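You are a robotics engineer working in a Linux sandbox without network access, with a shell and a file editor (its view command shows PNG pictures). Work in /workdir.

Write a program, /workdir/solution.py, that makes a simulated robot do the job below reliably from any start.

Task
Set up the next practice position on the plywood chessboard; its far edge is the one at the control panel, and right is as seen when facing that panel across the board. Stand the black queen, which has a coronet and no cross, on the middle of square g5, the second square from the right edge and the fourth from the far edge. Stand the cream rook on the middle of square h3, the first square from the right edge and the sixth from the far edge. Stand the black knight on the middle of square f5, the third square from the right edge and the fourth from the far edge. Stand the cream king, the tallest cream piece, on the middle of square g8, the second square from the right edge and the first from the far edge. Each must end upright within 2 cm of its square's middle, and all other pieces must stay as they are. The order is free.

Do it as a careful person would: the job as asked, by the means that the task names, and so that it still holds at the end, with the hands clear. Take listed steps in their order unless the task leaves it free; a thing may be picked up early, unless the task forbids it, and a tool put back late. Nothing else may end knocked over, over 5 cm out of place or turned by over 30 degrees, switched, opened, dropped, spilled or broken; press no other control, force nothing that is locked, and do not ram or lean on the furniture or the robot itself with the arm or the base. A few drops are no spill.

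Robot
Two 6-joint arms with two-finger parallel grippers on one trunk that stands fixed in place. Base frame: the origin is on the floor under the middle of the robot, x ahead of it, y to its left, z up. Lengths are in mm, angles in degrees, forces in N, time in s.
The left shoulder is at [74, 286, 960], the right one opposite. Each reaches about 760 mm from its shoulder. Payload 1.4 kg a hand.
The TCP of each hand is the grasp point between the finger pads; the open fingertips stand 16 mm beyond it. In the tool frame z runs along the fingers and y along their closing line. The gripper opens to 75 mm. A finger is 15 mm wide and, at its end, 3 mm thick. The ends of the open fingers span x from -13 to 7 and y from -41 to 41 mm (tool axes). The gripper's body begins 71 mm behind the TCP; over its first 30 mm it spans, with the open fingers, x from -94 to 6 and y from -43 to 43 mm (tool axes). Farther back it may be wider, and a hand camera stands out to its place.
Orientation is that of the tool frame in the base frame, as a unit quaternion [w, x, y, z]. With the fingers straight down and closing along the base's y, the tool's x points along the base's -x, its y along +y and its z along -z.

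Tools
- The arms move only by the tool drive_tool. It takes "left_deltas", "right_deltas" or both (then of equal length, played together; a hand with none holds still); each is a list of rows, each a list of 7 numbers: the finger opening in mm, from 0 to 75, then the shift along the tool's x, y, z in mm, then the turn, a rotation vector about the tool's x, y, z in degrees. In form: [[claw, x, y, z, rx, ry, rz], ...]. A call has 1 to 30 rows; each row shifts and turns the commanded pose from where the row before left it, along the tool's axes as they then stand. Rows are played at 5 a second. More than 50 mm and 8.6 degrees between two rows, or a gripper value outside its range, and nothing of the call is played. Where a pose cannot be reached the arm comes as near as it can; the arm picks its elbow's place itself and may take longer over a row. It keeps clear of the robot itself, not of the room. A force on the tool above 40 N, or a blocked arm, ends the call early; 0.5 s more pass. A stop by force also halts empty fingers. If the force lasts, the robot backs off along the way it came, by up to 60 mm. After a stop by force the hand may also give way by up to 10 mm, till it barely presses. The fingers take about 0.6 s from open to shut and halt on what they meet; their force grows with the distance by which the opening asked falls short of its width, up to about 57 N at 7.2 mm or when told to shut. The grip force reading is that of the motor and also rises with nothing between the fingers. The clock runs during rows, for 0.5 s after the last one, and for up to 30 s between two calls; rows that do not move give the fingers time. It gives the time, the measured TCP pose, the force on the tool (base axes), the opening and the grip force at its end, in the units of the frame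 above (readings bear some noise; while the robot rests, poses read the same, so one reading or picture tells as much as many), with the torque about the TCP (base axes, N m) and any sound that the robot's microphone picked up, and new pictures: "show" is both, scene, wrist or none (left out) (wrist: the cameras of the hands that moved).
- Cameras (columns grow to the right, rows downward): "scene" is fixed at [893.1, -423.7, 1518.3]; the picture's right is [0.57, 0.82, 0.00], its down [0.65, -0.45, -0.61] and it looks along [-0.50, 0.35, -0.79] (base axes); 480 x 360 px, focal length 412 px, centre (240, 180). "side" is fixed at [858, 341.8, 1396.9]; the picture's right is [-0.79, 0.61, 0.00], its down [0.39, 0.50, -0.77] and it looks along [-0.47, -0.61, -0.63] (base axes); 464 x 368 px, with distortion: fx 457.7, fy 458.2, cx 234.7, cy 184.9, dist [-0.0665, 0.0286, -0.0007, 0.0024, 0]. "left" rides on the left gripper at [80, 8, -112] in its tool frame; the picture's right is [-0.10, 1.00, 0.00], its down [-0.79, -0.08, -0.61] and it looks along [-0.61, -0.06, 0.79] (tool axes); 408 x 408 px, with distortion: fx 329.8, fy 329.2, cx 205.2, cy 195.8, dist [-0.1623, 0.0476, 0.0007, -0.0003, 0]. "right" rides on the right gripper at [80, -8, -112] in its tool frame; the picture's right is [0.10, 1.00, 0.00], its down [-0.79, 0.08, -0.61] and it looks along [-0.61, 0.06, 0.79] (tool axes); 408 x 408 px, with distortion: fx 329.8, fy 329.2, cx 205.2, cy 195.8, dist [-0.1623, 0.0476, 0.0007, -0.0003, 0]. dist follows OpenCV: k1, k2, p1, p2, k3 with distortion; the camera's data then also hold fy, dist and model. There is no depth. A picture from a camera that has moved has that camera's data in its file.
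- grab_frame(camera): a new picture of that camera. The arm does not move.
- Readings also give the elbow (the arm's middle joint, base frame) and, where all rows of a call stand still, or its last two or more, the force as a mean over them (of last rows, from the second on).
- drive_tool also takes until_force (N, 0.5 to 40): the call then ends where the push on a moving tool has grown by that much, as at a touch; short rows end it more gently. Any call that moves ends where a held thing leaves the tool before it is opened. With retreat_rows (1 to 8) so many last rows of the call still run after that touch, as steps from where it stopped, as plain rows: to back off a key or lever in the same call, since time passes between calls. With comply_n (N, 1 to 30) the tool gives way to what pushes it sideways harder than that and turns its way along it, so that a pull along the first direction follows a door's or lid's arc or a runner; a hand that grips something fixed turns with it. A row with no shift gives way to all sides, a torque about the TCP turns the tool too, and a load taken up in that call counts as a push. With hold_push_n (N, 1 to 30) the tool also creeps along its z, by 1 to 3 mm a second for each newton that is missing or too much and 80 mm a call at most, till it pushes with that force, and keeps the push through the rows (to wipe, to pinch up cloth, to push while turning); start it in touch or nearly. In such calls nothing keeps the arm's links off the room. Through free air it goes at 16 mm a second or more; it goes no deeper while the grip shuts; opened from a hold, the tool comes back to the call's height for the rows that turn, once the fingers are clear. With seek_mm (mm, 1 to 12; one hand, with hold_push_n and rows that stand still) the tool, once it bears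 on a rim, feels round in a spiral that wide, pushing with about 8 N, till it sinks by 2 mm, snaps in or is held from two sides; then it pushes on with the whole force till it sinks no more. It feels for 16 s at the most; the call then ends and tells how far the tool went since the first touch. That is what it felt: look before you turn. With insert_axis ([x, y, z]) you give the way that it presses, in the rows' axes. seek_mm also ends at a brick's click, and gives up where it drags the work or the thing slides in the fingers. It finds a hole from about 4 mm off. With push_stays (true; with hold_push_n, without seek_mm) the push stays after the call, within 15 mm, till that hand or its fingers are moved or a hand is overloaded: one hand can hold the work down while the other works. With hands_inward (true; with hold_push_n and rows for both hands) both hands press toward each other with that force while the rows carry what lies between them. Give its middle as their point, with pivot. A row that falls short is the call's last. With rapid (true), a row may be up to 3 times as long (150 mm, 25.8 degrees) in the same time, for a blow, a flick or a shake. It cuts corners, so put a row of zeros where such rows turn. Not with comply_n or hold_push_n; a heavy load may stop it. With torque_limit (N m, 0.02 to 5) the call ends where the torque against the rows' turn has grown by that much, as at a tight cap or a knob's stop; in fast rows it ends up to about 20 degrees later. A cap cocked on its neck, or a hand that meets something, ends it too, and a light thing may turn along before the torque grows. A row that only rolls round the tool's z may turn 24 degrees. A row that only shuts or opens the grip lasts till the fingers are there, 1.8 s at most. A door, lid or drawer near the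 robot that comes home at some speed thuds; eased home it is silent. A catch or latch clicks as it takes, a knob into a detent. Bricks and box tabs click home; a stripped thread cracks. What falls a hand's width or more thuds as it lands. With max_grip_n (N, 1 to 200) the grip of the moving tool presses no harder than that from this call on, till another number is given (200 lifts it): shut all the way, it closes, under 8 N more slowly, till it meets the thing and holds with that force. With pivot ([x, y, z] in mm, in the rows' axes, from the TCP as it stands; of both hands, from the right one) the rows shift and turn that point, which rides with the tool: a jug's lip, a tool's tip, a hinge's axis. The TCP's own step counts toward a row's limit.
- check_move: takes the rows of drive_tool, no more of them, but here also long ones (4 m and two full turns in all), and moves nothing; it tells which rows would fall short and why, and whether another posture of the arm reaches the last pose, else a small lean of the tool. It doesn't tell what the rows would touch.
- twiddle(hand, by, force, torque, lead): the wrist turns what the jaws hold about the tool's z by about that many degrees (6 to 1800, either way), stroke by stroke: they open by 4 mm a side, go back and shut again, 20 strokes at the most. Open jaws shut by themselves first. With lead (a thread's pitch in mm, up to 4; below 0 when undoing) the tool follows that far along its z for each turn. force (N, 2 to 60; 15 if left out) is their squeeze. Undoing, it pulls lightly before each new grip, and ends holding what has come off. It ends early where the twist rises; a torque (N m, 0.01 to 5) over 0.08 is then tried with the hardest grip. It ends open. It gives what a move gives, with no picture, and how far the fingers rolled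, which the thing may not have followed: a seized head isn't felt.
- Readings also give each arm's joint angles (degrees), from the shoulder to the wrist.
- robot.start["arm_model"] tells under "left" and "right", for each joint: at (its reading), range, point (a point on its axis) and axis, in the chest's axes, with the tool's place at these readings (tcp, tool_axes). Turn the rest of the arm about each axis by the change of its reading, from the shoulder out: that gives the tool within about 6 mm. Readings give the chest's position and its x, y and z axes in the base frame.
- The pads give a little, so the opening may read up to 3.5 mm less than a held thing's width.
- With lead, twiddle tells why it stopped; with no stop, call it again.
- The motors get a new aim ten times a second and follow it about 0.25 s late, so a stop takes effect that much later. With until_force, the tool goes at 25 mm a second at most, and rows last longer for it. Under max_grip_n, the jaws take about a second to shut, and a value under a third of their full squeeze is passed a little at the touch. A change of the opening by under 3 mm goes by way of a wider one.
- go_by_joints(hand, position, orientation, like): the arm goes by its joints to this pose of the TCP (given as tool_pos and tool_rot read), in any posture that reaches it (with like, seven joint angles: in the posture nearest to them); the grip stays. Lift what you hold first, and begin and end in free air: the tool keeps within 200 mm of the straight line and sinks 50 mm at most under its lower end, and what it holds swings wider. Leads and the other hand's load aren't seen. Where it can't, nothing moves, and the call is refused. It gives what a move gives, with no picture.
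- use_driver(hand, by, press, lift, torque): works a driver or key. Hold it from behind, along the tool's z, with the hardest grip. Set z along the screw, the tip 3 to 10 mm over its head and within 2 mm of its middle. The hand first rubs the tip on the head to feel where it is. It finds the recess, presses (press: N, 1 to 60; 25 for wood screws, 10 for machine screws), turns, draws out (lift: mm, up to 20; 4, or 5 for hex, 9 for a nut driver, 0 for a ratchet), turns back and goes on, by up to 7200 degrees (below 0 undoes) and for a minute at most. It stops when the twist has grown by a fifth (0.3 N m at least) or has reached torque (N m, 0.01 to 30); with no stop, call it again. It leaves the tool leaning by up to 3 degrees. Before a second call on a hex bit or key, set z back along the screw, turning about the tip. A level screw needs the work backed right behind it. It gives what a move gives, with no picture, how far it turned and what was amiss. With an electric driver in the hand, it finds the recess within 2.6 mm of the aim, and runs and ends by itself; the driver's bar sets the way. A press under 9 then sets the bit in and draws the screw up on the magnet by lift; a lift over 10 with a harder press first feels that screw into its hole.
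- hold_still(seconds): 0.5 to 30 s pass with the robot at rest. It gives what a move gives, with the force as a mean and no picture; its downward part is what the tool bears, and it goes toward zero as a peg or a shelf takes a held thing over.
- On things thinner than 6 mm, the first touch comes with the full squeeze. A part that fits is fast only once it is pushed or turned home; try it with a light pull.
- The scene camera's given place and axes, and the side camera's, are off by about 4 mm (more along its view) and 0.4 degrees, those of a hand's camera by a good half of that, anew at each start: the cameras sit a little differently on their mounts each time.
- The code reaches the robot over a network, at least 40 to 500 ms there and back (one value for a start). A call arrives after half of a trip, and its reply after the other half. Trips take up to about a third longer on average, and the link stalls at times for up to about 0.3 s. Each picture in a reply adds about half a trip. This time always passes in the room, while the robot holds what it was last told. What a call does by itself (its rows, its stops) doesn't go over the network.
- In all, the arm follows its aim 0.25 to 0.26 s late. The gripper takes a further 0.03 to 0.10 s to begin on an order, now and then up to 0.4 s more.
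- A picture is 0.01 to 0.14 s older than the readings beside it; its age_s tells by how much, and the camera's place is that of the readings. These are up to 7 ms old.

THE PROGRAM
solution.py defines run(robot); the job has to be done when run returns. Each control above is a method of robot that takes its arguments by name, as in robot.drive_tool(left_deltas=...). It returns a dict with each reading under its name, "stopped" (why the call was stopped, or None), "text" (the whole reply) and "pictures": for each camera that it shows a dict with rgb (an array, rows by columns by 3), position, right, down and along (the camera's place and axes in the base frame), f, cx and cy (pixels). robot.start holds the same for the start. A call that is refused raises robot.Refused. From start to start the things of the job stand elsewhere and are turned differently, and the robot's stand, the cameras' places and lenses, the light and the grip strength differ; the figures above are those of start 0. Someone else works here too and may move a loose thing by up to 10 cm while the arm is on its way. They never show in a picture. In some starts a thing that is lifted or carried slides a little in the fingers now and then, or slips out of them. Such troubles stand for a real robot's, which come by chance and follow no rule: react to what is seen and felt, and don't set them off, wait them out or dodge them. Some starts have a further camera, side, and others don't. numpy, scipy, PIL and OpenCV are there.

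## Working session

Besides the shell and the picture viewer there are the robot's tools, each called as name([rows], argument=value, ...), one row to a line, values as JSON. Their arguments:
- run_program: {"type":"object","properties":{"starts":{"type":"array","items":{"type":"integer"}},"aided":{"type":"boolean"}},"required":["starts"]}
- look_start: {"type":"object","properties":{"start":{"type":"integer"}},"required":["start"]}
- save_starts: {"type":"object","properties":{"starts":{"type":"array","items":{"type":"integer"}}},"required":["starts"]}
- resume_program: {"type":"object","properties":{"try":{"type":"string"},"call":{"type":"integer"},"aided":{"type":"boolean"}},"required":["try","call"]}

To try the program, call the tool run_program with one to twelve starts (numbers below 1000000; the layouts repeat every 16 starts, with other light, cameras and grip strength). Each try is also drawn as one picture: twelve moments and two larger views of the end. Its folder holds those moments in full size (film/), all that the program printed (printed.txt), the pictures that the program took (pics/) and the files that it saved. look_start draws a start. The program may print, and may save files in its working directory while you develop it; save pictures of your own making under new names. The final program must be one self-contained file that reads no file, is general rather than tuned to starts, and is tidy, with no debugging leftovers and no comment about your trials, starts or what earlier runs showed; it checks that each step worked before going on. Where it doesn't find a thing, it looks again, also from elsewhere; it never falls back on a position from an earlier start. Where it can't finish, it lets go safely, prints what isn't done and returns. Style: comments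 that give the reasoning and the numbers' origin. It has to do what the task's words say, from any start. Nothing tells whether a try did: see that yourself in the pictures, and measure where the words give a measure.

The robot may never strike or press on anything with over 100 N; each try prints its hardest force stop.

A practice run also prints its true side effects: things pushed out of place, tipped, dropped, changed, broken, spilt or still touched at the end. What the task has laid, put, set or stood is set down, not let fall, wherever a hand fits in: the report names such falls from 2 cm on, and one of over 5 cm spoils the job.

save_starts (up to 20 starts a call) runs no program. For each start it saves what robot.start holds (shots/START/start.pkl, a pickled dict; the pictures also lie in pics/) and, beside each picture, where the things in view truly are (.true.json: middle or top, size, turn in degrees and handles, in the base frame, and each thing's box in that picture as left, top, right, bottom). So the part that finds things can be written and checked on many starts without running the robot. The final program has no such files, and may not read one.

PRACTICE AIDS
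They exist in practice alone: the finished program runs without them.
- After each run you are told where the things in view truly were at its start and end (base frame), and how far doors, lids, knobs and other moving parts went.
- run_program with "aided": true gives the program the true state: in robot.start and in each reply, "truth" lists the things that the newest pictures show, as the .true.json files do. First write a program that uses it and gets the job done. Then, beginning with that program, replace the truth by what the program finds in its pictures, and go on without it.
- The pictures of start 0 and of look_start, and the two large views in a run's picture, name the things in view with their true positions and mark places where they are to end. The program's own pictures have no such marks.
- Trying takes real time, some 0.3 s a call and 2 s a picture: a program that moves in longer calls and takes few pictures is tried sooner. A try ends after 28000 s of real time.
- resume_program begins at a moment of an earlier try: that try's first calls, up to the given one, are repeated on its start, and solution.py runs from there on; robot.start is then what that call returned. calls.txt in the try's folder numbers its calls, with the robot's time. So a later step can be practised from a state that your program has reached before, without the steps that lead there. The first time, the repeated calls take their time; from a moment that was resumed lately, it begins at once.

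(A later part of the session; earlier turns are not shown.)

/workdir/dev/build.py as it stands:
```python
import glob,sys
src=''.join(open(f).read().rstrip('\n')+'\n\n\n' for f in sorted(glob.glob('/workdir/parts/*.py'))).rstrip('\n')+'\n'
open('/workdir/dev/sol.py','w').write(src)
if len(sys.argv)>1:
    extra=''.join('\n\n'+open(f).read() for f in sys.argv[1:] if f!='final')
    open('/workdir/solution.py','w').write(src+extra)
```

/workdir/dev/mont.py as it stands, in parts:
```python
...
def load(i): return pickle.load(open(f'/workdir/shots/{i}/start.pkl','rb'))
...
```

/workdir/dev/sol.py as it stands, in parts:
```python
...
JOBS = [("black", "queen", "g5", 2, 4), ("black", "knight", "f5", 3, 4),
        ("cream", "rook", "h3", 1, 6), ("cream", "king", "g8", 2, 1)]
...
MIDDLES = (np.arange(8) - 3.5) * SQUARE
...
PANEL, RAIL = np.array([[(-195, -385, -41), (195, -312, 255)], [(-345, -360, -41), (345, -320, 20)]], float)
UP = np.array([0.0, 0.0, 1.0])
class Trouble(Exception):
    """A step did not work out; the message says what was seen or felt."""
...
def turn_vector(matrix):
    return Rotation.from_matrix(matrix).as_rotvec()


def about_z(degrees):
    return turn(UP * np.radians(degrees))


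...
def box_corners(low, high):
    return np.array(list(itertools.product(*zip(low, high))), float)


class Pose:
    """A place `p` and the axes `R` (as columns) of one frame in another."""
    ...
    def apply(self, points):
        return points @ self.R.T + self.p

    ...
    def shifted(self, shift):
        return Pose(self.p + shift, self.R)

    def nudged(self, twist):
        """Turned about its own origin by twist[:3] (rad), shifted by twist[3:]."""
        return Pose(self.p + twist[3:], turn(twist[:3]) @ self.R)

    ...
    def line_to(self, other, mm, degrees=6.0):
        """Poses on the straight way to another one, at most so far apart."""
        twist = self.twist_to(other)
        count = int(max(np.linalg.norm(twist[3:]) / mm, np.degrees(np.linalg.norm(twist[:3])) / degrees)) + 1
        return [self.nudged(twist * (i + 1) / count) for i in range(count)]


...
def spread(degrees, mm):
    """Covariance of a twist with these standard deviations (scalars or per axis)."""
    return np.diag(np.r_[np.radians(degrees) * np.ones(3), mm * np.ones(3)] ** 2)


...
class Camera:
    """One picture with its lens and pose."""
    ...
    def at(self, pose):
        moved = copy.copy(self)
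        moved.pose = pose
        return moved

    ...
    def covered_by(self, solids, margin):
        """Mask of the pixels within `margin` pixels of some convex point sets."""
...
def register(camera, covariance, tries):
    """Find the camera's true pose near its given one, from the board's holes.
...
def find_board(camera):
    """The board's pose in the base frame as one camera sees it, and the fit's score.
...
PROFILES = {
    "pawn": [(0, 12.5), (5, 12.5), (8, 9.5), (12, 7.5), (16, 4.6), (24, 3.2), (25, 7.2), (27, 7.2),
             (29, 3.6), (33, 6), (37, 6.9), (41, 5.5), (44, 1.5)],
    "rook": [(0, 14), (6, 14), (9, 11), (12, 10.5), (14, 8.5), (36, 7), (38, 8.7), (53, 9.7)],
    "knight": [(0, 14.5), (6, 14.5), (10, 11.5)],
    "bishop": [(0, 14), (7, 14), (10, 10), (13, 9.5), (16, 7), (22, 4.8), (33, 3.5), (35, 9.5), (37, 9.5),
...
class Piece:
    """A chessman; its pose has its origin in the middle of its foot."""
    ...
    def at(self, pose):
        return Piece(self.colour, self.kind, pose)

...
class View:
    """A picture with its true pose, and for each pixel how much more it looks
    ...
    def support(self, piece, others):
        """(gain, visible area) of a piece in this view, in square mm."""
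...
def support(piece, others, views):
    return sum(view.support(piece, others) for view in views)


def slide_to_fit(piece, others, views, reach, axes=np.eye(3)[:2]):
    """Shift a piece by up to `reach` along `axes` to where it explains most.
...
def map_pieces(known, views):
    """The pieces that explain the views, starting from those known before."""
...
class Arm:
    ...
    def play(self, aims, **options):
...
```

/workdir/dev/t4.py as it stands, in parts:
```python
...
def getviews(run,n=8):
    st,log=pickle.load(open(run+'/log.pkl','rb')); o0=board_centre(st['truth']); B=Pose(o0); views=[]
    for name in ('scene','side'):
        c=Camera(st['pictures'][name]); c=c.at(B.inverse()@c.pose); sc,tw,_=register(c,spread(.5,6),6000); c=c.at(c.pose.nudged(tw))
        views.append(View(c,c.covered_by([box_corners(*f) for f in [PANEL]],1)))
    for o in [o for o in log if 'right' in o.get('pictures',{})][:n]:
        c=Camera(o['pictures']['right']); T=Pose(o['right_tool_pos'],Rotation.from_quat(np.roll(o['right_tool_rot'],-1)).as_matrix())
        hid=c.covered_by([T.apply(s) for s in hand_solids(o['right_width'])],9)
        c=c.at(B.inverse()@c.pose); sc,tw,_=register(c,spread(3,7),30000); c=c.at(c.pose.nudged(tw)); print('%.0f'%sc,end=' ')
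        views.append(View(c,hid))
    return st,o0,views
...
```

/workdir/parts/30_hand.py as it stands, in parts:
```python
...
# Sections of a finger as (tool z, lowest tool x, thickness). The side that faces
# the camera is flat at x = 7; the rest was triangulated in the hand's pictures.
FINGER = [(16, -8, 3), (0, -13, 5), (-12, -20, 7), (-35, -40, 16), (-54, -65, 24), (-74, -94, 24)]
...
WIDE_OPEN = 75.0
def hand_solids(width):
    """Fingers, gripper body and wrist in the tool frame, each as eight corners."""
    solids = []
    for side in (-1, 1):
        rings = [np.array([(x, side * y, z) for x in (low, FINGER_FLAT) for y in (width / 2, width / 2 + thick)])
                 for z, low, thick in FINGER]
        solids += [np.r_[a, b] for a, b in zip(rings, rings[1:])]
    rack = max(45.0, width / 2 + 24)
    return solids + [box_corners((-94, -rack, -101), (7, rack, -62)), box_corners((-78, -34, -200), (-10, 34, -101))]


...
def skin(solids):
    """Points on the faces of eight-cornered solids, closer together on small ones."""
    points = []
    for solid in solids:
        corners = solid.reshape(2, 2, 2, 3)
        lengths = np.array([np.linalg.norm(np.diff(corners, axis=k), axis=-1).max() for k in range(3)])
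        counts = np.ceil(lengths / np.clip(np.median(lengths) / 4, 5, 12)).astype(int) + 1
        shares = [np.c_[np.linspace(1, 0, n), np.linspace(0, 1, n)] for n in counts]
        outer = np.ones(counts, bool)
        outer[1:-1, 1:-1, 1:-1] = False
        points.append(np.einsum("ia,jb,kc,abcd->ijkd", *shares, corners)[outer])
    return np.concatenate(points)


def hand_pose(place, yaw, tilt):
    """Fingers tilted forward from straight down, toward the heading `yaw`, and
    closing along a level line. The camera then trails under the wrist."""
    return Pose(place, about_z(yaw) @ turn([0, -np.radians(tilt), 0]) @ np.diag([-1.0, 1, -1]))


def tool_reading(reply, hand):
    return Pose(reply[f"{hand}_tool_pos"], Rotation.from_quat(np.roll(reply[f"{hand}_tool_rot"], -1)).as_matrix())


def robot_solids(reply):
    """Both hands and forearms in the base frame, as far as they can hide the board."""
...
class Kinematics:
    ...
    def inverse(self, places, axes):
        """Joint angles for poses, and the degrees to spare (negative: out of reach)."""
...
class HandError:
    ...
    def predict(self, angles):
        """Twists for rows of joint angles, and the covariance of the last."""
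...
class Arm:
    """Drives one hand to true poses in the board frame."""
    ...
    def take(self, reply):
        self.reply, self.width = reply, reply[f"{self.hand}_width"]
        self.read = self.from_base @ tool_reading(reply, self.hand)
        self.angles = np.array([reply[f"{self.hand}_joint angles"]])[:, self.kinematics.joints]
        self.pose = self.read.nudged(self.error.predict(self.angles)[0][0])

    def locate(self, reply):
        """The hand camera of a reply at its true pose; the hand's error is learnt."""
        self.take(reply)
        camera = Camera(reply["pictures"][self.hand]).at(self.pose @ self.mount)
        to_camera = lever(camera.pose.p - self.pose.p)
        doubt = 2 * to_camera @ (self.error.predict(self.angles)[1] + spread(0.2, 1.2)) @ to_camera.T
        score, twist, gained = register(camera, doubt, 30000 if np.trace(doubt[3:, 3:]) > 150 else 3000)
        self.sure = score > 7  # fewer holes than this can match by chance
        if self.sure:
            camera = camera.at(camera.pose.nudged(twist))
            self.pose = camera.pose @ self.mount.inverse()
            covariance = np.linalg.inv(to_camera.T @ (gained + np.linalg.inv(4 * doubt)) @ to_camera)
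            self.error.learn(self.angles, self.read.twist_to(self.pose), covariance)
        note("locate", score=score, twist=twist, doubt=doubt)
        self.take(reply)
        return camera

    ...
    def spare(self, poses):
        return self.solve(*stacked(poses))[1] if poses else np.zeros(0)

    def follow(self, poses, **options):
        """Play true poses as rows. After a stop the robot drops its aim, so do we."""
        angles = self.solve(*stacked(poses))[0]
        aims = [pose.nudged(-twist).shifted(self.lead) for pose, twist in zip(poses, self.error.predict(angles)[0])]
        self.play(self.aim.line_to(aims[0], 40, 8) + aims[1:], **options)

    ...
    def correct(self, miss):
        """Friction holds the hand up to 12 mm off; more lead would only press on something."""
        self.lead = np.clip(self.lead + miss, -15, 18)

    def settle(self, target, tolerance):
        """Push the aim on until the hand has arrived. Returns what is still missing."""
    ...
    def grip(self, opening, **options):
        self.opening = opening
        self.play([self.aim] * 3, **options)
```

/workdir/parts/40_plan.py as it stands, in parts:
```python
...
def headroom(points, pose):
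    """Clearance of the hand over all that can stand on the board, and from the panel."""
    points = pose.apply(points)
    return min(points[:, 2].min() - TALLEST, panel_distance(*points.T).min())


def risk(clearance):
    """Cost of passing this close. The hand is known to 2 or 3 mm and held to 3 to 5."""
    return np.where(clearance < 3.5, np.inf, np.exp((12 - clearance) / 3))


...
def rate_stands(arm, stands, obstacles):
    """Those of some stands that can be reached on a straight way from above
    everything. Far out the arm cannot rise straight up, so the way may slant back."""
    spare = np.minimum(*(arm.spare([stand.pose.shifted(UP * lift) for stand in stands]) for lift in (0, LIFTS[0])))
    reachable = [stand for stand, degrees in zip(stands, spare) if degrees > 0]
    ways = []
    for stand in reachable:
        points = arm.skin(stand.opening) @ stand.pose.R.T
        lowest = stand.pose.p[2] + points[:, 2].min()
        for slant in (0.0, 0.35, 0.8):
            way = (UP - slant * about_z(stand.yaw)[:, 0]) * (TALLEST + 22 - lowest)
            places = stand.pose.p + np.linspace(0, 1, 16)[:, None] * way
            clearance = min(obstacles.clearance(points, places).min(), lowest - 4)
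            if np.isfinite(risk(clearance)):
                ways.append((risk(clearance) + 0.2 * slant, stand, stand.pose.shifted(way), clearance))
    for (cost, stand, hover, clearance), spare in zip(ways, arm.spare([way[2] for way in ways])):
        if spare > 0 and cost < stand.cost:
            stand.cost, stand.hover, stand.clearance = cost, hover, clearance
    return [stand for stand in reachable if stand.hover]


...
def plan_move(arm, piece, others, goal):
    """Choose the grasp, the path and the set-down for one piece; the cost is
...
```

```bash
cd /workdir; python3 - <<'E'
p='parts/30_hand.py'; s=open(p).read()
s=s.replace('''    return solids + [box_corners((-94, -rack, -101), (7, rack, -62)), box_corners((-78, -34, -200), (-10, 34, -101))]
''','''    return solids + [box_corners((-94, -rack, -101), (7, rack, -62)), box_corners((-78, -34, -135), (-10, 34, -101)),
                     box_corners((-118, -40, -270), (-8, 40, -135))]
''')
s=s.replace("np.clip(np.median(lengths) / 4, 5, 12)","np.clip(np.median(lengths) / 4, 5, 20)")
open(p,'w').write(s)
p='parts/40_plan.py'; s=open(p).read()
s=s.replace("ways.append((risk(clearance) + 0.2 * slant, stand,","ways.append((risk(clearance) + 0.2 * slant + (stand.yaw / 110) ** 2, stand,")
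open(p,'w').write(s)
E
cat > parts/50_work.py <<'E'
# ---------------------------------------------------------------- the work

GRIP_FORCE = 25.0  # N; a piece weighs well under 1 N, and a harder squeeze can pop a round one out
IN_PLACE = 12.0  # of the 20 mm allowed; the rest covers the measurement
LOOK_HEIGHT = 135.0


def goal_of(job):
    return np.array([MIDDLES[job[3] - 1], MIDDLES[job[4] - 1], 0.0])


class Worker:
    """Keeps a map of the pieces and moves one at a time."""

    def __init__(self, robot):
        self.robot, self.pieces, self.views = robot, [], []
        cameras = {name: Camera(picture) for name, picture in robot.start["pictures"].items()}
        fixed = [name for name in cameras if name not in ("left", "right")]
        score, board = max((find_board(cameras[name]) for name in fixed), key=lambda fit: fit[0])
        if score < 25:
            raise Trouble("the board was not found")
        hand, other = ("right", "left") if board.p[1] < 0 else ("left", "right")
        self.park(other)
        self.arm = Arm(robot, hand, board)
        self.fixed = {}
        for name in fixed:
            camera = cameras[name].at(board.inverse() @ cameras[name].pose)
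            score, twist, _ = register(camera, spread(0.6, 8), 9000)
            if score > 25:
                self.fixed[name] = camera.pose.nudged(twist)

    def park(self, hand):
        """Slide the idle hand in front of its own shoulder, out of the other's way."""
        pose = tool_reading(self.robot.start, hand)
        shift = np.array([0, (280 if hand == "left" else -280) - pose.p[1], 0]) @ pose.R / 10
        self.robot.drive_tool(**{f"{hand}_deltas": [[WIDE_OPEN, *shift.tolist(), 0, 0, 0]] * 10})

    # ------------------------------------------------------------ looking

    def hand_view(self):
        arm = self.arm
        camera = arm.locate(self.robot.grab_frame(camera=arm.hand))
        hand = camera.pose @ arm.mount.inverse()
        # The margin covers the camera's mounting error of 2 to 3 mm.
        view = View(camera, camera.covered_by([hand.apply(solid) for solid in hand_solids(arm.width)[:-2]], 8))
        note("view", view=view, work=self)
        return view

    def fixed_views(self):
        views = []
        for name, pose in self.fixed.items():
            reply = self.robot.grab_frame(camera=name)
            camera = Camera(reply["pictures"][name]).at(pose)
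            solids = [self.arm.from_base.apply(solid) for solid in robot_solids(reply)]
            views.append(View(camera, camera.covered_by(solids + [box_corners(*PANEL)], 6)))
            note("view", view=views[-1], work=self)
        return views

    def viewpoint(self, place, yaw, height):
        """The steepest reachable pose that shows a place just beyond the fingertips."""
        arm, poses = self.arm, []
        for tilt in range(8, 50, 3):
            camera = hand_pose(UP * height, yaw, tilt) @ arm.mount
            ray = camera.R @ (0, -0.2, 1)
            poses.append(hand_pose(np.r_[place[:2] - (camera.p + ray * (25 - camera.p[2]) / ray[2])[:2], height], yaw, tilt))
        return next((pose for pose, spare in zip(poses, arm.spare(poses))
                     if spare > 2 and headroom(arm.skin(WIDE_OPEN), pose) > 20), None)

    def travel(self, target):
        """Move the empty hand above everything; by way of the near edge if the straight way fails."""
        arm = self.arm
        points = arm.skin(round(max(arm.opening, arm.width)))
        least = min(15, headroom(points, arm.pose) - 2)
        for via in ([], [hand_pose((-220, -40, 150), 10, 35)]):
            stops = [arm.pose, *via, target]
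            path = [pose for a, b in zip(stops, stops[1:]) for pose in a.line_to(b, 28)]
            if arm.spare(path).min() > -4 and min(headroom(points, pose) for pose in path) > least:
                arm.lead = np.zeros(3)
                return arm.follow(path)
        raise Trouble("no free way for the hand")

    def look(self, spots):
        """Update the map from fresh pictures of some (place, heading of the hand)."""
        self.arm.opening = WIDE_OPEN
        views = []
        for place, yaw in spots:
            # Until a picture has shown the hand's error, it stays higher.
            pose = self.viewpoint(place, yaw, LOOK_HEIGHT if len(self.arm.error.angles) else LOOK_HEIGHT + 45)
            if pose:
                self.travel(pose)
                view = self.hand_view()
                views += [view] if self.arm.sure else []
            if len(views) == 1:
                views += self.fixed_views()
        self.views = views
        self.pieces = map_pieces(self.pieces, views)
        note("map", work=self)

    def survey(self):
        self.look([((-160, -150), 0), ((-130, -170), -40), ((-120, -170), 30), ((-40, -100), -20), ((-30, -40), 40),
                   ((-120, 60), 60), ((-130, 90), 25), ((-140, 80), -15), ((-30, 60), 20)])

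    def find(self, job):
        """The piece of a job. Of several that might be it, the one least like any other kind."""
        def certainty(piece):
            others = self.others(piece)
            rivals = [Piece(piece.colour, kind, piece.pose) for kind in PROFILES if kind != piece.kind]
            return support(piece, others, self.views)[0] - max(support(r, others, self.views)[0] for r in rivals)

        return max((piece for piece in self.pieces if (piece.colour, piece.kind) == job[:2]), key=certainty, default=None)

    def others(self, piece):
        return [other for other in self.pieces if other is not piece]

    def replace(self, old, new):
        self.pieces = self.others(old) + [new]
        return new

    def done(self, job):
        piece = self.find(job)
        return bool(piece) and piece.upright and np.linalg.norm(piece.pose.p - goal_of(job)) < IN_PLACE

    # ------------------------------------------------------------ moving a piece

    def confirm(self, piece):
        """Measure a standing piece again from where the hand is."""
        view = self.hand_view()
        others = self.others(piece)
        _, found = slide_to_fit(piece, others, [view], 6)
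        note("confirm", piece=piece, found=found, before=view.support(piece, others), after=view.support(found, others))
        return piece

    def pick(self, plan):
        arm, grasp, piece = self.arm, plan.grasp, plan.piece
        arm.opening = grasp.opening
        self.travel(grasp.hover)
        self.confirm(piece)
        arm.settle(grasp.hover, 4)
        # The fingertips are still clear of the piece's top here.
        share = min(1.0, (piece.height + 24 - grasp.pose.p[2]) / (grasp.hover.p - grasp.pose.p)[2])
        above = grasp.pose.shifted(share * (grasp.hover.p - grasp.pose.p))
        arm.follow(grasp.hover.line_to(above, 12))
        self.confirm(piece)
        arm.settle(above, 3)
        arm.follow(above.line_to(grasp.pose, 9))
        self.confirm(piece)
        miss = arm.settle(grasp.pose, 2)
        note("at grasp", miss=miss, work=self)
        arm.grip(0, max_grip_n=GRIP_FORCE)
        note("gripped", work=self)
        if arm.width < 4:
            raise Trouble(f"the fingers closed beside the {piece}")
        return arm.pose.inverse() @ piece.pose

    def check_held(self, piece, held):
        view = self.hand_view()
        hand = view.camera.pose @ self.arm.mount.inverse()
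        others, expected = self.others(piece), piece.at(hand @ held)
        _, found = slide_to_fit(expected, others, [view], 10, np.array([expected.pose.R[:, 2], hand.R[:, 1]]))
        note("held", piece=expected, found=found, before=view.support(expected, others), after=view.support(found, others), work=self)
        return hand.inverse() @ found.pose

    def carry(self, plan, held):
        arm, path = self.arm, plan.path
        # Rising, the hand stays about 7 mm under its aim.
        arm.lead[2] = max(arm.lead[2], 7)
        arm.follow(arm.pose.line_to(path[0], 8))
        arm.settle(path[0], 4)
        held = self.check_held(plan.piece, held)
        for i in range(1, len(path), 7):
            leg = path[i:i + 7]
            arm.follow(leg)
            miss = leg[-1].p - arm.pose.p
            arm.correct(np.r_[miss[:2] / 2, max(miss[2], 0)])
            held = self.check_held(plan.piece, held)
        return held

    def put(self, plan, held):
        arm, stand, piece = self.arm, plan.stand, plan.piece
        target = Pose(plan.goal - stand.pose.R @ held.p, stand.pose.R)
        above = Pose(np.r_[target.p[:2], arm.pose.p[2]], target.R)
        arm.settle(above, 2.5)
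        arm.lead[2] = min(arm.lead[2], 0)
        arm.follow(above.line_to(target, 6))
        miss = arm.settle(target.shifted(-UP), 2.0)
        note("down", miss=miss, work=self)
        self.check_held(piece, held)
        piece = self.replace(piece, piece.at(Pose(np.r_[(arm.pose @ held).p[:2], 0], about_z(stand.yaw - plan.grasp.yaw) @ piece.pose.R)))
        arm.grip(stand.opening)
        self.confirm(piece)
        arm.lead[2] = max(arm.lead[2], 7)
        arm.follow(target.line_to(stand.hover, 12))
        self.confirm(piece)

    def plan(self, job, pieces, piece):
        return plan_move(self.arm, piece, [other for other in pieces if other is not piece], goal_of(job))

    def choose(self, jobs):
        """The next move. A piece set down can hinder the next, so two are planned both ways round."""
        plans = [self.plan(job, self.pieces, self.find(job)) for job in jobs[:2]]
        if len(plans) == 1:
            return plans[0]

        def total(k):
            first = plans[k]
            if not first.grasp:
                return np.inf
            moved = first.piece.at(Pose(first.goal, about_z(first.stand.yaw - first.grasp.yaw) @ first.piece.pose.R))
            return first.cost + min(self.plan(jobs[1 - k], self.others(first.piece) + [moved], plans[1 - k].piece).cost, 1000)

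        return plans[min(range(2), key=total)]

    def work(self):
        self.survey()
        jobs = list(JOBS)
        while jobs:
            plan = self.choose(jobs)
            note("plan", plan=plan)
            self.put(plan, self.carry(plan, self.pick(plan)))
            jobs = [job for job in jobs if job[:2] != (plan.piece.colour, plan.piece.kind)]
            self.look([(plan.goal, -20), (plan.goal, 30)])
        self.survey()
        print([self.done(job) for job in JOBS])


def run(robot):
    try:
        Worker(robot).work()
    except Trouble as trouble:
        print("Not done:", trouble)
E
cat > dev/rec.py <<'E'
import pickle, time, traceback
np.set_printoptions(precision=1, suppress=True, linewidth=200)
LOG = []; TRACE = []; STATE = {}
def tr(*a):
    TRACE.append('%6.1f ' % STATE.get('t', 0) + ' '.join(str(x) for x in a))
def true_of(piece):
    T = STATE.get('truth') or []
    name = ('white ' if piece.colour == 'cream' else 'black ') + piece.kind
    t = [t for t in T if t['name'] == name]
    if not t or 'o' not in STATE: return ''
    t = min(t, key=lambda t: np.linalg.norm(np.array(t['centre']) - STATE['o'] - piece.middle))
    return 'TRUE %s z%s tilt %s yaw %s' % ((np.array(t['centre']) - STATE['o'])[:2], t['foot_top_z'][0] - STATE['o'][2], t['tilt'], t['yaw'])
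def note(what, **k):
    if what == 'locate':
        tr('locate %.0f' % k['score'], np.degrees(k['twist'][:3]), k['twist'][3:])
    elif what == 'play':
        a = k['arm']; tr('  play ->', a.pose.p, 'aim-read', a.aim.p - a.read.p, 'lead', a.lead, 'w', a.width, 'gf', a.reply[a.hand + '_grip_force'], 'F', a.reply[a.hand + '_ft_force'], a.reply['stopped'] or '', a.reply.get('sound') or '')
    elif what == 'view':
        v = k['view']; w = k['work']
        LOG.append(dict(t=STATE.get('t'), rgb=v.camera.rgb, cam={n: getattr(v.camera, n) for n in ('focal', 'centre', 'dist')}, pose=(v.camera.pose.p, v.camera.pose.R), valid=np.packbits(v.valid), truth=STATE.get('truth'), width=w.arm.width,
                        mount=(w.arm.mount.p, w.arm.mount.R), pieces=[(p.colour, p.kind, p.pose.p, p.pose.R) for p in w.pieces]))
        tr('view #%d' % (len(LOG) - 1))
    elif what == 'map':
        w = k['work']; tr('map', len(w.pieces), 'views', len(w.views))
        for job in JOBS:
            for p in w.pieces:
                if (p.colour, p.kind) == job[:2]: tr('    ', p, p.pose.p, '%.0f' % np.degrees(turn_vector(p.pose.R))[2], support(p, w.others(p), w.views), true_of(p))
    elif what in ('confirm', 'held'):
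        tr(what, k['piece'], k['piece'].pose.p, 'shift', k['found'].pose.p - k['piece'].pose.p, k['before'], k['after'], true_of(k['piece']))
    elif what == 'plan':
        pl = k['plan']; g = pl.grasp
        tr('PLAN', pl.piece, pl.piece.pose.p, 'cost %.1f' % pl.cost, *(['tilt', g.tilt, 'h', g.pose.p[2], 'yaw', g.yaw, '->', pl.stand.yaw, 'open', g.opening, 'clear %.0f %.0f' % (g.clearance, pl.stand.clearance), 'n', len(pl.path), 'lift %.0f' % (max(q.p[2] for q in pl.path) - g.pose.p[2])] if g else []))
    else:
        tr(what, *['%s=%s' % (n, v) for n, v in k.items() if n != 'work'])
class Spy:
    def __init__(s, robot): s.r = robot; s.start = robot.start; s.see(robot.start)
    def see(s, o):
        STATE['t'] = o.get('t', 0)
        if o.get('truth'):
            STATE['truth'] = o['truth']
            g = [t for t in o['truth'] if t['name'] == 'square g five']
            if g and 'o' not in STATE: STATE['o'] = np.array(g[0]['top']) + (135, 27, 0)
        return o
    def __getattr__(s, n): return lambda **k: s.see(getattr(s.r, n)(**k))
_run = run
def run(robot):
    t0 = time.process_time()
    try: _run(Spy(robot))
    except Exception:
        tr(traceback.format_exc()); print(traceback.format_exc()[-600:])
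    tr('cpu', time.process_time() - t0)
    open('trace.txt', 'w').write('\n'.join(TRACE) + '\n')
    pickle.dump((STATE.get('o'), LOG), open('log.pkl', 'wb'))
E
python3 dev/build.py dev/rec.py; python3 -c "import solution"
```

```text
(no output)
```

run_program(starts=[3], aided=true)

```text
start 3: the program ran to its end; ended at 12 s after 3 calls; force stops 0; side effects: none; picture: runs/007_start3/film.png
truly, at the start (base frame, mm): black queen middle [700.0, -158.0, 829.0], turned 74.0 degrees; square g five top [615.0, -127.0, 791.0], turned 180.0 degrees; white rook middle [588.0, -295.0, 818.0], turned 111.0 degrees; square h three top [561.0, -19.0, 791.0], turned 180.0 degrees; black knight middle [638.0, -15.0, 820.0], turned 58.0 degrees; square f five top [669.0, -127.0, 791.0], turned 180.0 degrees; white king middle [721.0, -293.0, 834.0], turned -172.0 degrees; square g eight top [615.0, -289.0, 791.0], turned 180.0 degrees; ring pull middle [425.0, -298.0, 869.0], turned to -0.0 degrees (shut 0.0, open 80.0); open soda can middle [422.0, -290.0, 810.0], turned -156.0 degrees; scrap of masking tape middle [506.0, -445.0, 797.0], turned 180.0 degrees; board power switch middle [612.0, -430.0, 972.0], turned to 11.0 degrees (shut -11.0, open 11.0); white pawn middle [616.0, -238.0, 813.0], turned -50.0 degrees; black pawn middle [563.0, 35.0, 813.0], turned -130.0 degrees; white knight middle [561.0, 91.0, 820.0], turned 142.0 degrees; black pawn middle [618.0, -78.0, 813.0], turned 180.0 degrees
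truly, at the end (base frame, mm): black queen middle [700.0, -158.0, 829.0], turned 74.0 degrees; square g five top [615.0, -127.0, 791.0], turned 180.0 degrees; white rook middle [588.0, -295.0, 818.0], turned 111.0 degrees; square h three top [561.0, -19.0, 791.0], turned 180.0 degrees; black knight middle [638.0, -15.0, 820.0], turned 58.0 degrees; square f five top [669.0, -127.0, 791.0], turned 180.0 degrees; white king middle [721.0, -293.0, 834.0], turned -172.0 degrees; square g eight top [615.0, -289.0, 791.0], turned 180.0 degrees; ring pull middle [425.0, -298.0, 869.0], turned to -0.0 degrees (shut 0.0, open 80.0); open soda can middle [422.0, -290.0, 810.0], turned -156.0 degrees; white pawn middle [616.0, -238.0, 813.0], turned -50.0 degrees; board power switch middle [612.0, -430.0, 972.0], turned to 11.0 degrees (shut -11.0, open 11.0); white bishop middle [669.0, -291.0, 824.0], turned 70.0 degrees; white pawn middle [670.0, -233.0, 813.0], turned -170.0 degrees; mode dial middle [686.0, -424.0, 964.0], turned to 0.0 degrees (shut 0.0, open 110.0); scrap of masking tape middle [506.0, -445.0, 797.0], turned 180.0 degrees
truly, parts that move: ring pull turns from 0 (shut) to 80 (open) degrees: -0 at the start, -0 to -0 on the way, -0 at the end; board power switch turns from -11 (shut) to 11 (open) degrees: 11 at the start, 11 to 11 on the way, 11 at the end; mode dial turns from 0 (shut) to 110 (open) degrees: 0 at the start, 0 to 0 on the way, 0 at the end
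, ((-130, 90), 25), ((-140, 80), -15), ((-30, 60), 20)])
               ^^^^^^^^^^^^^^^^^^^^^^^^^^^^^^^^^^^^^^^^^^^^^^^^^^^^^^^^^^^^^^^^^^^^^^^^
  File "solution.py", line 1137, in look
    view = self.hand_view()
  File "solution.py", line 1088, in hand_view
    camera = arm.locate(self.robot.grab_frame(camera=arm.hand))
  File "solution.py", line 765, in locate
    self.take(reply)
    ~~~~~~~~~^^^^^^^
  File "solution.py", line 758, in take
    self.reply, self.width = reply, reply[f"{self.hand}_width"]
                                    ~~~~~^^^^^^^^^^^^^^^^^^^^^^
KeyError: 'right_width'
```

```bash
cd /workdir; python3 - <<'E'
import pickle
s=pickle.load(open('shots/3/start.pkl','rb')); print({k:v for k,v in s['pictures']['right'].items() if k!='rgb'}, s['right_tool_rot'])
p='parts/30_hand.py'; s=open(p).read()
s=s.replace('''    def locate(self, reply):
        """The hand camera of a reply at its true pose; the hand's error is learnt."""
        self.take(reply)
        camera = Camera(reply["pictures"][self.hand]).at(self.pose @ self.mount)
''','''    def photograph(self):
        """A picture from the resting hand, at its true pose; the hand's error is learnt."""
        camera = Camera(self.robot.grab_frame(camera=self.hand)["pictures"][self.hand])
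        self.read = self.from_base @ camera.pose @ self.mount.inverse()
        self.estimate()
        camera = camera.at(self.pose @ self.mount)
''')
s=s.replace('''        self.pose = self.read.nudged(self.error.predict(self.angles)[0][0])
''','''        self.estimate()

    def estimate(self):
        self.pose = self.read.nudged(self.error.predict(self.angles)[0][0])
''')
s=s.replace('''        self.take(reply)
        return camera''','''        self.estimate()
        return camera''')
open(p,'w').write(s)
p='parts/50_work.py'; s=open(p).read()
s=s.replace("arm.locate(self.robot.grab_frame(camera=arm.hand))","arm.photograph()")
s=s.replace('''            reply = self.robot.grab_frame(camera=name)
            camera = Camera(reply["pictures"][name]).at(pose)
            solids = [self.arm.from_base.apply(solid) for solid in robot_solids(reply)]
''','''            camera = Camera(self.robot.grab_frame(camera=name)["pictures"][name]).at(pose)
            solids = [self.arm.from_base.apply(solid) for solid in robot_solids(self.arm.reply)]
''')
open(p,'w').write(s)
E
python3 dev/build.py dev/rec.py; python3 -c "import solution"
```

```text
{'position': array([ 241.1, -237.2, 1117.5]), 'right': array([-0.0968,  0.9952,  0.0083]), 'down': array([0.7841, 0.0711, 0.6166]), 'along': array([ 0.613 ,  0.0662, -0.7872]), 'f': 329.8, 'cx': 205.2, 'cy': 195.8, 'fy': 329.2, 'dist': array([-0.1623,  0.0476,  0.0007, -0.0003,  0.    ]), 'model': 'radial', 'age_s': 0.115} [0.003, 0.0, 1.0, 0.005]
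```

run_program(starts=[3], aided=true)

```text
start 3: the program ran to its end; ended at 85 s after 46 calls; force stops 0; side effects: black knight g3 is still touched; picture: runs/008_start3/film.png
truly, at the start (base frame, mm): black queen middle [700.0, -158.0, 829.0], turned 74.0 degrees; square g five top [615.0, -127.0, 791.0], turned 180.0 degrees; white rook middle [588.0, -295.0, 818.0], turned 111.0 degrees; square h three top [561.0, -19.0, 791.0], turned 180.0 degrees; black knight middle [638.0, -15.0, 820.0], turned 58.0 degrees; square f five top [669.0, -127.0, 791.0], turned 180.0 degrees; white king middle [721.0, -293.0, 834.0], turned -172.0 degrees; square g eight top [615.0, -289.0, 791.0], turned 180.0 degrees; ring pull middle [425.0, -298.0, 869.0], turned to -0.0 degrees (shut 0.0, open 80.0); open soda can middle [422.0, -290.0, 810.0], turned -156.0 degrees; scrap of masking tape middle [506.0, -445.0, 797.0], turned 180.0 degrees; board power switch middle [612.0, -430.0, 972.0], turned to 11.0 degrees (shut -11.0, open 11.0); white pawn middle [616.0, -238.0, 813.0], turned -50.0 degrees; black pawn middle [563.0, 35.0, 813.0], turned -130.0 degrees; white knight middle [561.0, 91.0, 820.0], turned 142.0 degrees; black pawn middle [618.0, -78.0, 813.0], turned 180.0 degrees
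truly, at the end (base frame, mm): black queen middle [700.0, -158.0, 829.0], turned 74.0 degrees; square g five top [615.0, -127.0, 791.0], turned 180.0 degrees; white rook middle [588.0, -295.0, 818.0], turned 111.0 degrees; square h three top [561.0, -19.0, 791.0], turned 180.0 degrees; black knight middle [622.0, -126.0, 851.0], turned 66.0 degrees; square f five top [669.0, -127.0, 791.0], turned 180.0 degrees; white king middle [721.0, -293.0, 834.0], turned -172.0 degrees; square g eight top [615.0, -289.0, 791.0], turned 180.0 degrees; black pawn middle [618.0, -78.0, 813.0], turned 180.0 degrees; white pawn middle [667.0, -74.0, 813.0], turned 20.0 degrees; white pawn middle [616.0, -238.0, 813.0], turned -50.0 degrees; white pawn middle [670.0, -233.0, 813.0], turned -170.0 degrees; white pawn middle [727.0, -26.0, 813.0], turned -110.0 degrees; black bishop middle [788.0, -132.0, 824.0], turned -80.0 degrees; black pawn middle [672.0, 32.0, 813.0], turned -90.0 degrees; white bishop middle [669.0, -291.0, 824.0], turned 70.0 degrees
truly, parts that move: ring pull turns from 0 (shut) to 80 (open) degrees: -0 at the start, -0 to -0 on the way, -0 at the end; board power switch turns from -11 (shut) to 11 (open) degrees: 11 at the start, 11 to 11 on the way, 11 at the end; mode dial turns from 0 (shut) to 110 (open) degrees: 0 at the start, 0 to 0 on the way, 0 at the end
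drive_tool(**{f"{self.hand}_deltas": rows[i:i + 30]}, **options))
              ~~~~~~~~~~~~~~~~~~~~~^^^^^^^^^^^^^^^^^^^^^^^^^^^^^^^^^^^^^^^^^^^^^^^^^^^^^^
  File "solution.py", line 1326, in <lambda>
    def __getattr__(s, n): return lambda **k: s.see(getattr(s.r, n)(**k))
                                                    ~~~~~~~~~~~~~~~^^^^^
           ~~~~~~~~~~~~^^
Refused: row 6 steps farther than a row can; nothing moved
```

```bash
cd /workdir; wc -l parts/*; ls runs/008_start3; cut -c1-230 runs/008_start3/trace.txt | grep -v "view #" | head -90
```

```text
  310 parts/10_head.py
  274 parts/20_pieces.py
  238 parts/30_hand.py
  221 parts/40_plan.py
  229 parts/50_work.py
 1272 total
calls.txt
film
film.png
log.pkl
pics
printed.txt
solution.py
trace.txt
  11.8   play -> [-249.5 -153.4  185.2] aim-read [-0.4 -2.5 -5.2] lead [0. 0. 0.] w 74.9 gf 0.0 F [-11.7, -0.5, -3.9]  
   0.0 locate 55 [-1.3  2.7 -4.1] [4.7 8.9 3.2]
  16.8   play -> [-187.8 -125.2  140.4] aim-read [-0.4 -0.9 -5.4] lead [0. 0. 0.] w 74.9 gf 0.0 F [5.1, 0.2, 0.5]  
   0.0 locate 37 [-2.1 -0.6 -0. ] [-0.  -2.  -4.7]
  20.6   play -> [-188.6 -213.7  138.8] aim-read [-1.  -1.3 -4.2] lead [0. 0. 0.] w 74.9 gf 0.0 F [-7.6, 0.3, -1.2]  
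   0.0 locate 52 [0.6 1.2 0. ] [2.7 1.6 0.4]
  23.9   play -> [-153.5  -64.   138.7] aim-read [-0.2  0.1 -4. ] lead [0. 0. 0.] w 74.9 gf 0.0 F [-12.0, -4.5, -3.2]  
   0.0 locate 51 [-0.2 -0.2 -0.2] [ 0.4 -1.8  0.7]
  27.5   play -> [-145.1 -143.5  138.1] aim-read [ 0.9 -0.6 -3.3] lead [0. 0. 0.] w 74.9 gf 0.2 F [-11.3, 0.2, -3.0]  
   0.0 locate 59 [ 0.   0.4 -0.3] [ 0.7 -1.1 -0.4]
  29.9   play -> [-174.9  -46.7  135.9] aim-read [-0.2  0.6 -1. ] lead [0. 0. 0.] w 74.9 gf 0.2 F [-7.3, -1.7, -0.9]  
   0.0 locate 46 [-0.4  0.  -0.2] [-0.7 -4.2  1.7]
  32.9   play -> [-213.4   47.4  136. ] aim-read [ 0.5 -0.7 -1. ] lead [0. 0. 0.] w 74.9 gf 0.1 F [-13.4, -7.5, -3.8]  
   0.0 locate 55 [-0.3 -0.2 -0.1] [ 0.1 -3.3  1.4]
  35.8   play -> [-257.3  104.5  139.8] aim-read [ 0.6  1.5 -5.1] lead [0. 0. 0.] w 74.9 gf 0.0 F [-6.4, -7.8, -2.0]  
   0.0 locate 57 [-0.4 -0.5  0. ] [ 1.4 -2.8  0.4]
  38.5   play -> [-155.3    8.1  138. ] aim-read [-0.2  0.4 -3.7] lead [0. 0. 0.] w 74.9 gf 0.0 F [-3.6, -1.2, -0.2]  
   0.0 locate 57 [-0. -0.  0.] [-0.4  1.7  0.3]
   0.0 map 27 views 11
   0.0      black queen [-49.5 -58.    0. ] 0 [ 9054.5 10847.4] TRUE [-50. -58.] z0.0 tilt 0 yaw 74.0
   0.0      black knight [-112.7   84.9    0. ] 60 [5791.1 7083.1] TRUE [-112.   85.] z0.0 tilt 0 yaw 58.0
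   0.0      cream rook [-161.4 -195.3    0. ] 0 [4125.7 5363.9] TRUE [-162. -195.] z0.0 tilt 0 yaw 111.0
   0.0      cream king [ -29.  -193.2    0. ] 0 [2915.  6110.7] TRUE [ -29. -193.] z0.0 tilt 0 yaw -172.0
   0.0 PLAN black knight [-112.7   84.9    0. ] cost 7.9 tilt 42 h 40.0 yaw 50.0 -> -20.0 open 39 clear 19 15 n 36 lift 15
  57.3   play -> [-131.2   61.8  129.9] aim-read [-0.4  0.4 -5.6] lead [0. 0. 0.] w 38.9 gf 0.1 F [-11.1, -3.9, -2.1]  
   0.0 locate 29 [-0.2  0.1 -0.3] [-0.4 -1.1  1.2]
   0.0 confirm black knight [-112.7   84.9    0. ] shift [1.8 0.6 0. ] [424.4 799.3] [445.2 836.3] TRUE [-112.   85.] z0.0 tilt 0 yaw 58.0
  58.9   play -> [-131.    61.3  124.9] aim-read [-0.9  2.3 -5.2] lead [-0.3  1.5 -4.9] w 38.9 gf 0.1 F [3.4, 1.1, 0.8]  
  60.5   play -> [-123.5   72.2   83.2] aim-read [ 1.   2.6 -5. ] lead [-0.3  1.5 -4.9] w 38.9 gf 0.0 F [-10.0, -3.7, -0.1]  
   0.0 locate 30 [-0.1  0.  -0. ] [ 0.5 -0.7  0.3]
   0.0 confirm black knight [-112.7   84.9    0. ] shift [0.6 0.  0. ] [ 714.3 1146.7] [ 732.2 1148.9] TRUE [-112.   85.] z0.0 tilt 0 yaw 58.0
  63.1   play -> [-111.3   83.7   40.7] aim-read [-1.5  2.7 -5.7] lead [-0.3  1.5 -4.9] w 38.9 gf 0.2 F [-13.4, -6.7, 0.7]  
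   0.0 locate 19 [-0.  0. -0.] [ 0.1 -0.1  0.5]
   0.0 confirm black knight [-112.7   84.9    0. ] shift [0.6 0.  0. ] [552.  898.4] [561.2 901.6] TRUE [-112.   85.] z0.0 tilt 0 yaw 58.0
  64.7   play -> [-111.3   85.9   39.8] aim-read [-2.5  1.2 -6.1] lead [-1.3  2.2 -6.2] w 38.9 gf 0.0 F [1.6, 2.0, 1.7]  
  64.7 at grasp miss=[-1.3 -1.1  0.2]
  67.1   play -> [-110.3   86.5   37.4] aim-read [-3.5  0.5 -3.9] lead [-1.3  2.2 -6.2] w 20.2 gf 25.4 F [-5.3, -1.9, 0.9]  
  67.1 gripped
  68.5   play -> [-112.7   84.9   62.6] aim-read [-0.9  2.3 -0.6] lead [-1.3  2.2  7. ] w 20.2 gf 25.5 F [-10.8, -5.2, -0.4]  
  69.5   play -> [-111.2   86.5   62.8] aim-read [-2.2  0.6 -7.1] lead [-1.1  2.1  0.9] w 20.2 gf 25.2 F [2.4, 0.8, 1.0]  
  70.5   play -> [-116.4   83.8   43.2] aim-read [1.4 1.4 6.8] lead [-2.2  0.7 -5.4] w 20.2 gf 25.9 F [5.0, 2.6, -0.1]  
  71.5   play -> [-110.2   86.2   65.2] aim-read [-1.2  0.4 -6.2] lead [0.9 1.5 4.1] w 20.2 gf 25.4 F [-9.4, -3.8, 0.1]  
  72.4   play -> [-117.1   83.    40.2] aim-read [ 3.2  1.9 11.1] lead [-1.   0.3 -4. ] w 20.2 gf 25.9 F [13.7, 5.2, -1.2]  
  73.5   play -> [-110.1   87.1   67.7] aim-read [ 0.6 -0.1 -5. ] lead [2.7 1.8 7.8] w 20.2 gf 25.7 F [-2.3, -1.6, 0.6]  
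  74.6   play -> [-116.5   83.1   40.7] aim-read [ 4.3  1.5 12.3] lead [ 0.7 -0.1 -2.4] w 20.2 gf 26.0 F [15.6, 6.9, -0.8]  
  75.6   play -> [-104.1   88.    81.4] aim-read [ -3.8  -1.  -17.9] lead [3.8 1.3 9.1] w 20.2 gf 25.4 F [-8.4, -3.3, -0.1]  
   0.0 locate 23 [-0.5  0.8 -0. ] [-6.3 -1.1 -2.8]
   0.0 held black knight [-118.5   83.    27.9] shift [ 0.8 -0.6  1. ] [295.9 705.9] [319.7 687.4] TRUE [-115.   85.] z27.0 tilt 1 yaw 57.0
  78.5   play -> [-153.9   63.7   57.6] aim-read [ 0.7 -0.2  7. ] lead [3.8 1.3 9.1] w 20.2 gf 25.6 F [10.1, 4.4, -0.5]  
   0.0 locate 20 [-0.  -0.2  0.1] [2.4 3.4 1.9]
   0.0 held black knight [-154.6   63.7   22.4] shift [0. 0. 0.] [664.6 711.7] [664.6 711.7] TRUE [-155.   66.] z17.0 tilt 2 yaw 67.0
  81.2   play -> [-175.4   11.3   56.3] aim-read [-0.4 -0.5  8. ] lead [2.  0.6 9.1] w 20.2 gf 25.6 F [10.4, 3.9, -1.3]  
   0.0 locate 22 [-0.1  0.3  0. ] [ 1.4  1.1 -0.8]
   0.0 held black knight [-176.8    9.4   18.3] shift [ 0.8 -0.5 -1. ] [737.6 775.3] [754.  795.6] TRUE [-175.   12.] z16.0 tilt 2 yaw 67.0
  84.1   play -> [-127.8  -27.3   68.5] aim-read [ 1.1 -0.4 -4.5] lead [ 0.6 -0.1  9.1] w 20.2 gf 25.9 F [-7.9, 0.0, -1.0]  
   0.0 locate 34 [0.  0.2 0. ] [ 0.3  1.3 -0.3]
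   0.0 held black knight [-128.1  -29.3   31.2] shift [-0.9  0.5  1. ] [630.4 762. ] [638.6 741.9] TRUE [-128.  -26.] z31.0 tilt 1 yaw 66.0
   0.0 Traceback (most recent call last):
  File "solution.py", line 1330, in run
    try: _run(Spy(robot))
         ~~~~^^^^^^^^^^^^
  File "solution.py", line 1278, in run
    Worker(robot).work()
    ~~~~~~~~~~~~~~~~~~^^
  File "solution.py", line 1269, in work
    self.put(plan, self.carry(plan, self.pick(plan)))
                   ~~~~~~~~~~^^^^^^^^^^^^^^^^^^^^^^^
  File "solution.py", line 1222, in carry
    arm.follow(leg)
    ~~~~~~~~~~^^^^^
  File "solution.py", line 796, in follow
    self.play(self.aim.line_to(aims[0], 40, 8) + aims[1:], **options)
    ~~~~~~~~~^^^^^^^^^^^^^^^^^^^^^^^^^^^^^^^^^^^^^^^^^^^^^^^^^^^^^^^^
  File "solution.py", line 804, in play
    self.take(self.robot.drive_tool(**{f"{self.hand}_deltas": rows[i:i + 30]}, **options))
              ~~~~~~~~~~~~~~~~~~~~~^^^^^^^^^^^^^^^^^^^^^^^^^^^^^^^^^^^^^^^^^^^^^^^^^^^^^^
  File "solution.py", line 1326, in <lambda>
    def __getattr__(s, n): return lambda **k: s.see(getattr(s.r, n)(**k))
                                                    ~~~~~~~~~~~~~~~^^^^^
           ~~~~~~~~~~~~^^
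Refused: row 6 steps farther than a row can; nothing moved

   0.0 cpu 28.771861846
```

```bash
cd /workdir; cat > dev/exp1.py <<'E'
def note(*a,**k): pass
def run(robot):
    np.set_printoptions(precision=1,suppress=True,linewidth=200)
    g=[t for t in robot.start['truth'] if t['name']=='square g five'][0]; B=Pose(np.array(g['top'])+(135,27,0))
    arm=Arm(robot,'right',B); out=[]
    P=lambda *a: out.append(' '.join(str(x) for x in a))
    c=robot.check_move(right_deltas=[[75,0,0,0,0,0,0]]); P(list(c.keys()),c['text'])
    f=robot.grab_frame(camera='right'); P(list(f.keys()),f['text'])
    T=hand_pose((-125,65,135),40,48)
    arm.play(arm.aim.line_to(T,25))
    def watch(n):
        z=[(arm.reply['t'],arm.read.p[2]-arm.aim.p[2])]
        for i in range(n):
            f=robot.grab_frame(camera='right'); c=Camera(f['pictures']['right']); r=arm.from_base@c.pose@arm.mount.inverse(); z.append((f.get('t',0),r.p[2]-arm.aim.p[2]))
        arm.take(robot.hold_still(seconds=0.5)); z.append((arm.reply['t'],arm.read.p[2]-arm.aim.p[2]))
        arm.take(robot.hold_still(seconds=1.0)); z.append((arm.reply['t'],arm.read.p[2]-arm.aim.p[2]))
        P('   read-aim z:',' '.join('%.1f:%.1f'%a for a in z),'| z %.1f'%arm.read.p[2],arm.reply['right_ft_force'],arm.reply['right_joint angles'])
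    watch(2)
    for rows,n in ((1,3),(6,0)):
        for dz in (-6,-6,-6,10,10,-8,-8,12,12,-12):
            P('step',dz,'rows',rows); a=arm.aim
            arm.play([a.shifted(UP*dz*(i+1)/rows) for i in range(rows)]); watch(n)
    for dz in [-2]*9+[2]*14:
        arm.play([arm.aim.shifted(UP*dz)]); P(dz,'%.1f %.1f'%(arm.read.p[2],arm.read.p[2]-arm.aim.p[2]))
    open('trace.txt','w').write('\n'.join(out))
E
python3 dev/build.py dev/exp1.py; cat runs/008_start3/calls.txt | sed -n 28,40p | cut -c1-250
```

```text
28 63.4 s grab_frame
29 64.7 s drive_tool
30 67.1 s drive_tool
31 68.5 s drive_tool
32 69.5 s drive_tool
33 70.5 s drive_tool
34 71.5 s drive_tool
35 72.4 s drive_tool
36 73.5 s drive_tool
37 74.6 s drive_tool
38 75.6 s drive_tool
39 75.9 s grab_frame
40 78.5 s drive_tool
```

run_program(starts=[3], aided=true)

```text
start 3: the program ran to its end; ended at 136 s after 120 calls; force stops 0; side effects: none; picture: runs/009_start3/film.png
truly, at the start (base frame, mm): black queen middle [700.0, -158.0, 829.0], turned 74.0 degrees; square g five top [615.0, -127.0, 791.0], turned 180.0 degrees; white rook middle [588.0, -295.0, 818.0], turned 111.0 degrees; square h three top [561.0, -19.0, 791.0], turned 180.0 degrees; black knight middle [638.0, -15.0, 820.0], turned 58.0 degrees; square f five top [669.0, -127.0, 791.0], turned 180.0 degrees; white king middle [721.0, -293.0, 834.0], turned -172.0 degrees; square g eight top [615.0, -289.0, 791.0], turned 180.0 degrees; ring pull middle [425.0, -298.0, 869.0], turned to -0.0 degrees (shut 0.0, open 80.0); open soda can middle [422.0, -290.0, 810.0], turned -156.0 degrees; scrap of masking tape middle [506.0, -445.0, 797.0], turned 180.0 degrees; board power switch middle [612.0, -430.0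, 972.0], turned to 11.0 degrees (shut -11.0, open 11.0); white pawn middle [616.0, -238.0, 813.0], turned -50.0 degrees; black pawn middle [563.0, 35.0, 813.0], turned -130.0 degrees; white knight middle [561.0, 91.0, 820.0], turned 142.0 degrees; black pawn middle [618.0, -78.0, 813.0], turned 180.0 degrees
truly, at the end (base frame, mm): black queen middle [700.0, -158.0, 829.0], turned 74.0 degrees; square g five top [615.0, -127.0, 791.0], turned 180.0 degrees; white rook middle [588.0, -295.0, 818.0], turned 111.0 degrees; square h three top [561.0, -19.0, 791.0], turned 180.0 degrees; black knight middle [638.0, -15.0, 820.0], turned 58.0 degrees; square f five top [669.0, -127.0, 791.0], turned 180.0 degrees; white king middle [721.0, -293.0, 834.0], turned -172.0 degrees; square g eight top [615.0, -289.0, 791.0], turned 180.0 degrees; black pawn middle [618.0, -78.0, 813.0], turned 180.0 degrees; white pawn middle [667.0, -74.0, 813.0], turned 20.0 degrees; black pawn middle [672.0, 32.0, 813.0], turned -90.0 degrees; black pawn middle [563.0, 35.0, 813.0], turned -130.0 degrees; white pawn middle [727.0, -26.0, 813.0], turned -110.0 degrees; black pawn middle [723.0, 32.0, 813.0], turned -160.0 degrees; white knight middle [561.0, 91.0, 820.0], turned 142.0 degrees; black rook middle [714.0, 83.0, 818.0], turned 155.0 degrees
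truly, parts that move: ring pull turns from 0 (shut) to 80 (open) degrees: -0 at the start, -0 to -0 on the way, -0 at the end; board power switch turns from -11 (shut) to 11 (open) degrees: 11 at the start, 11 to 11 on the way, 11 at the end
```

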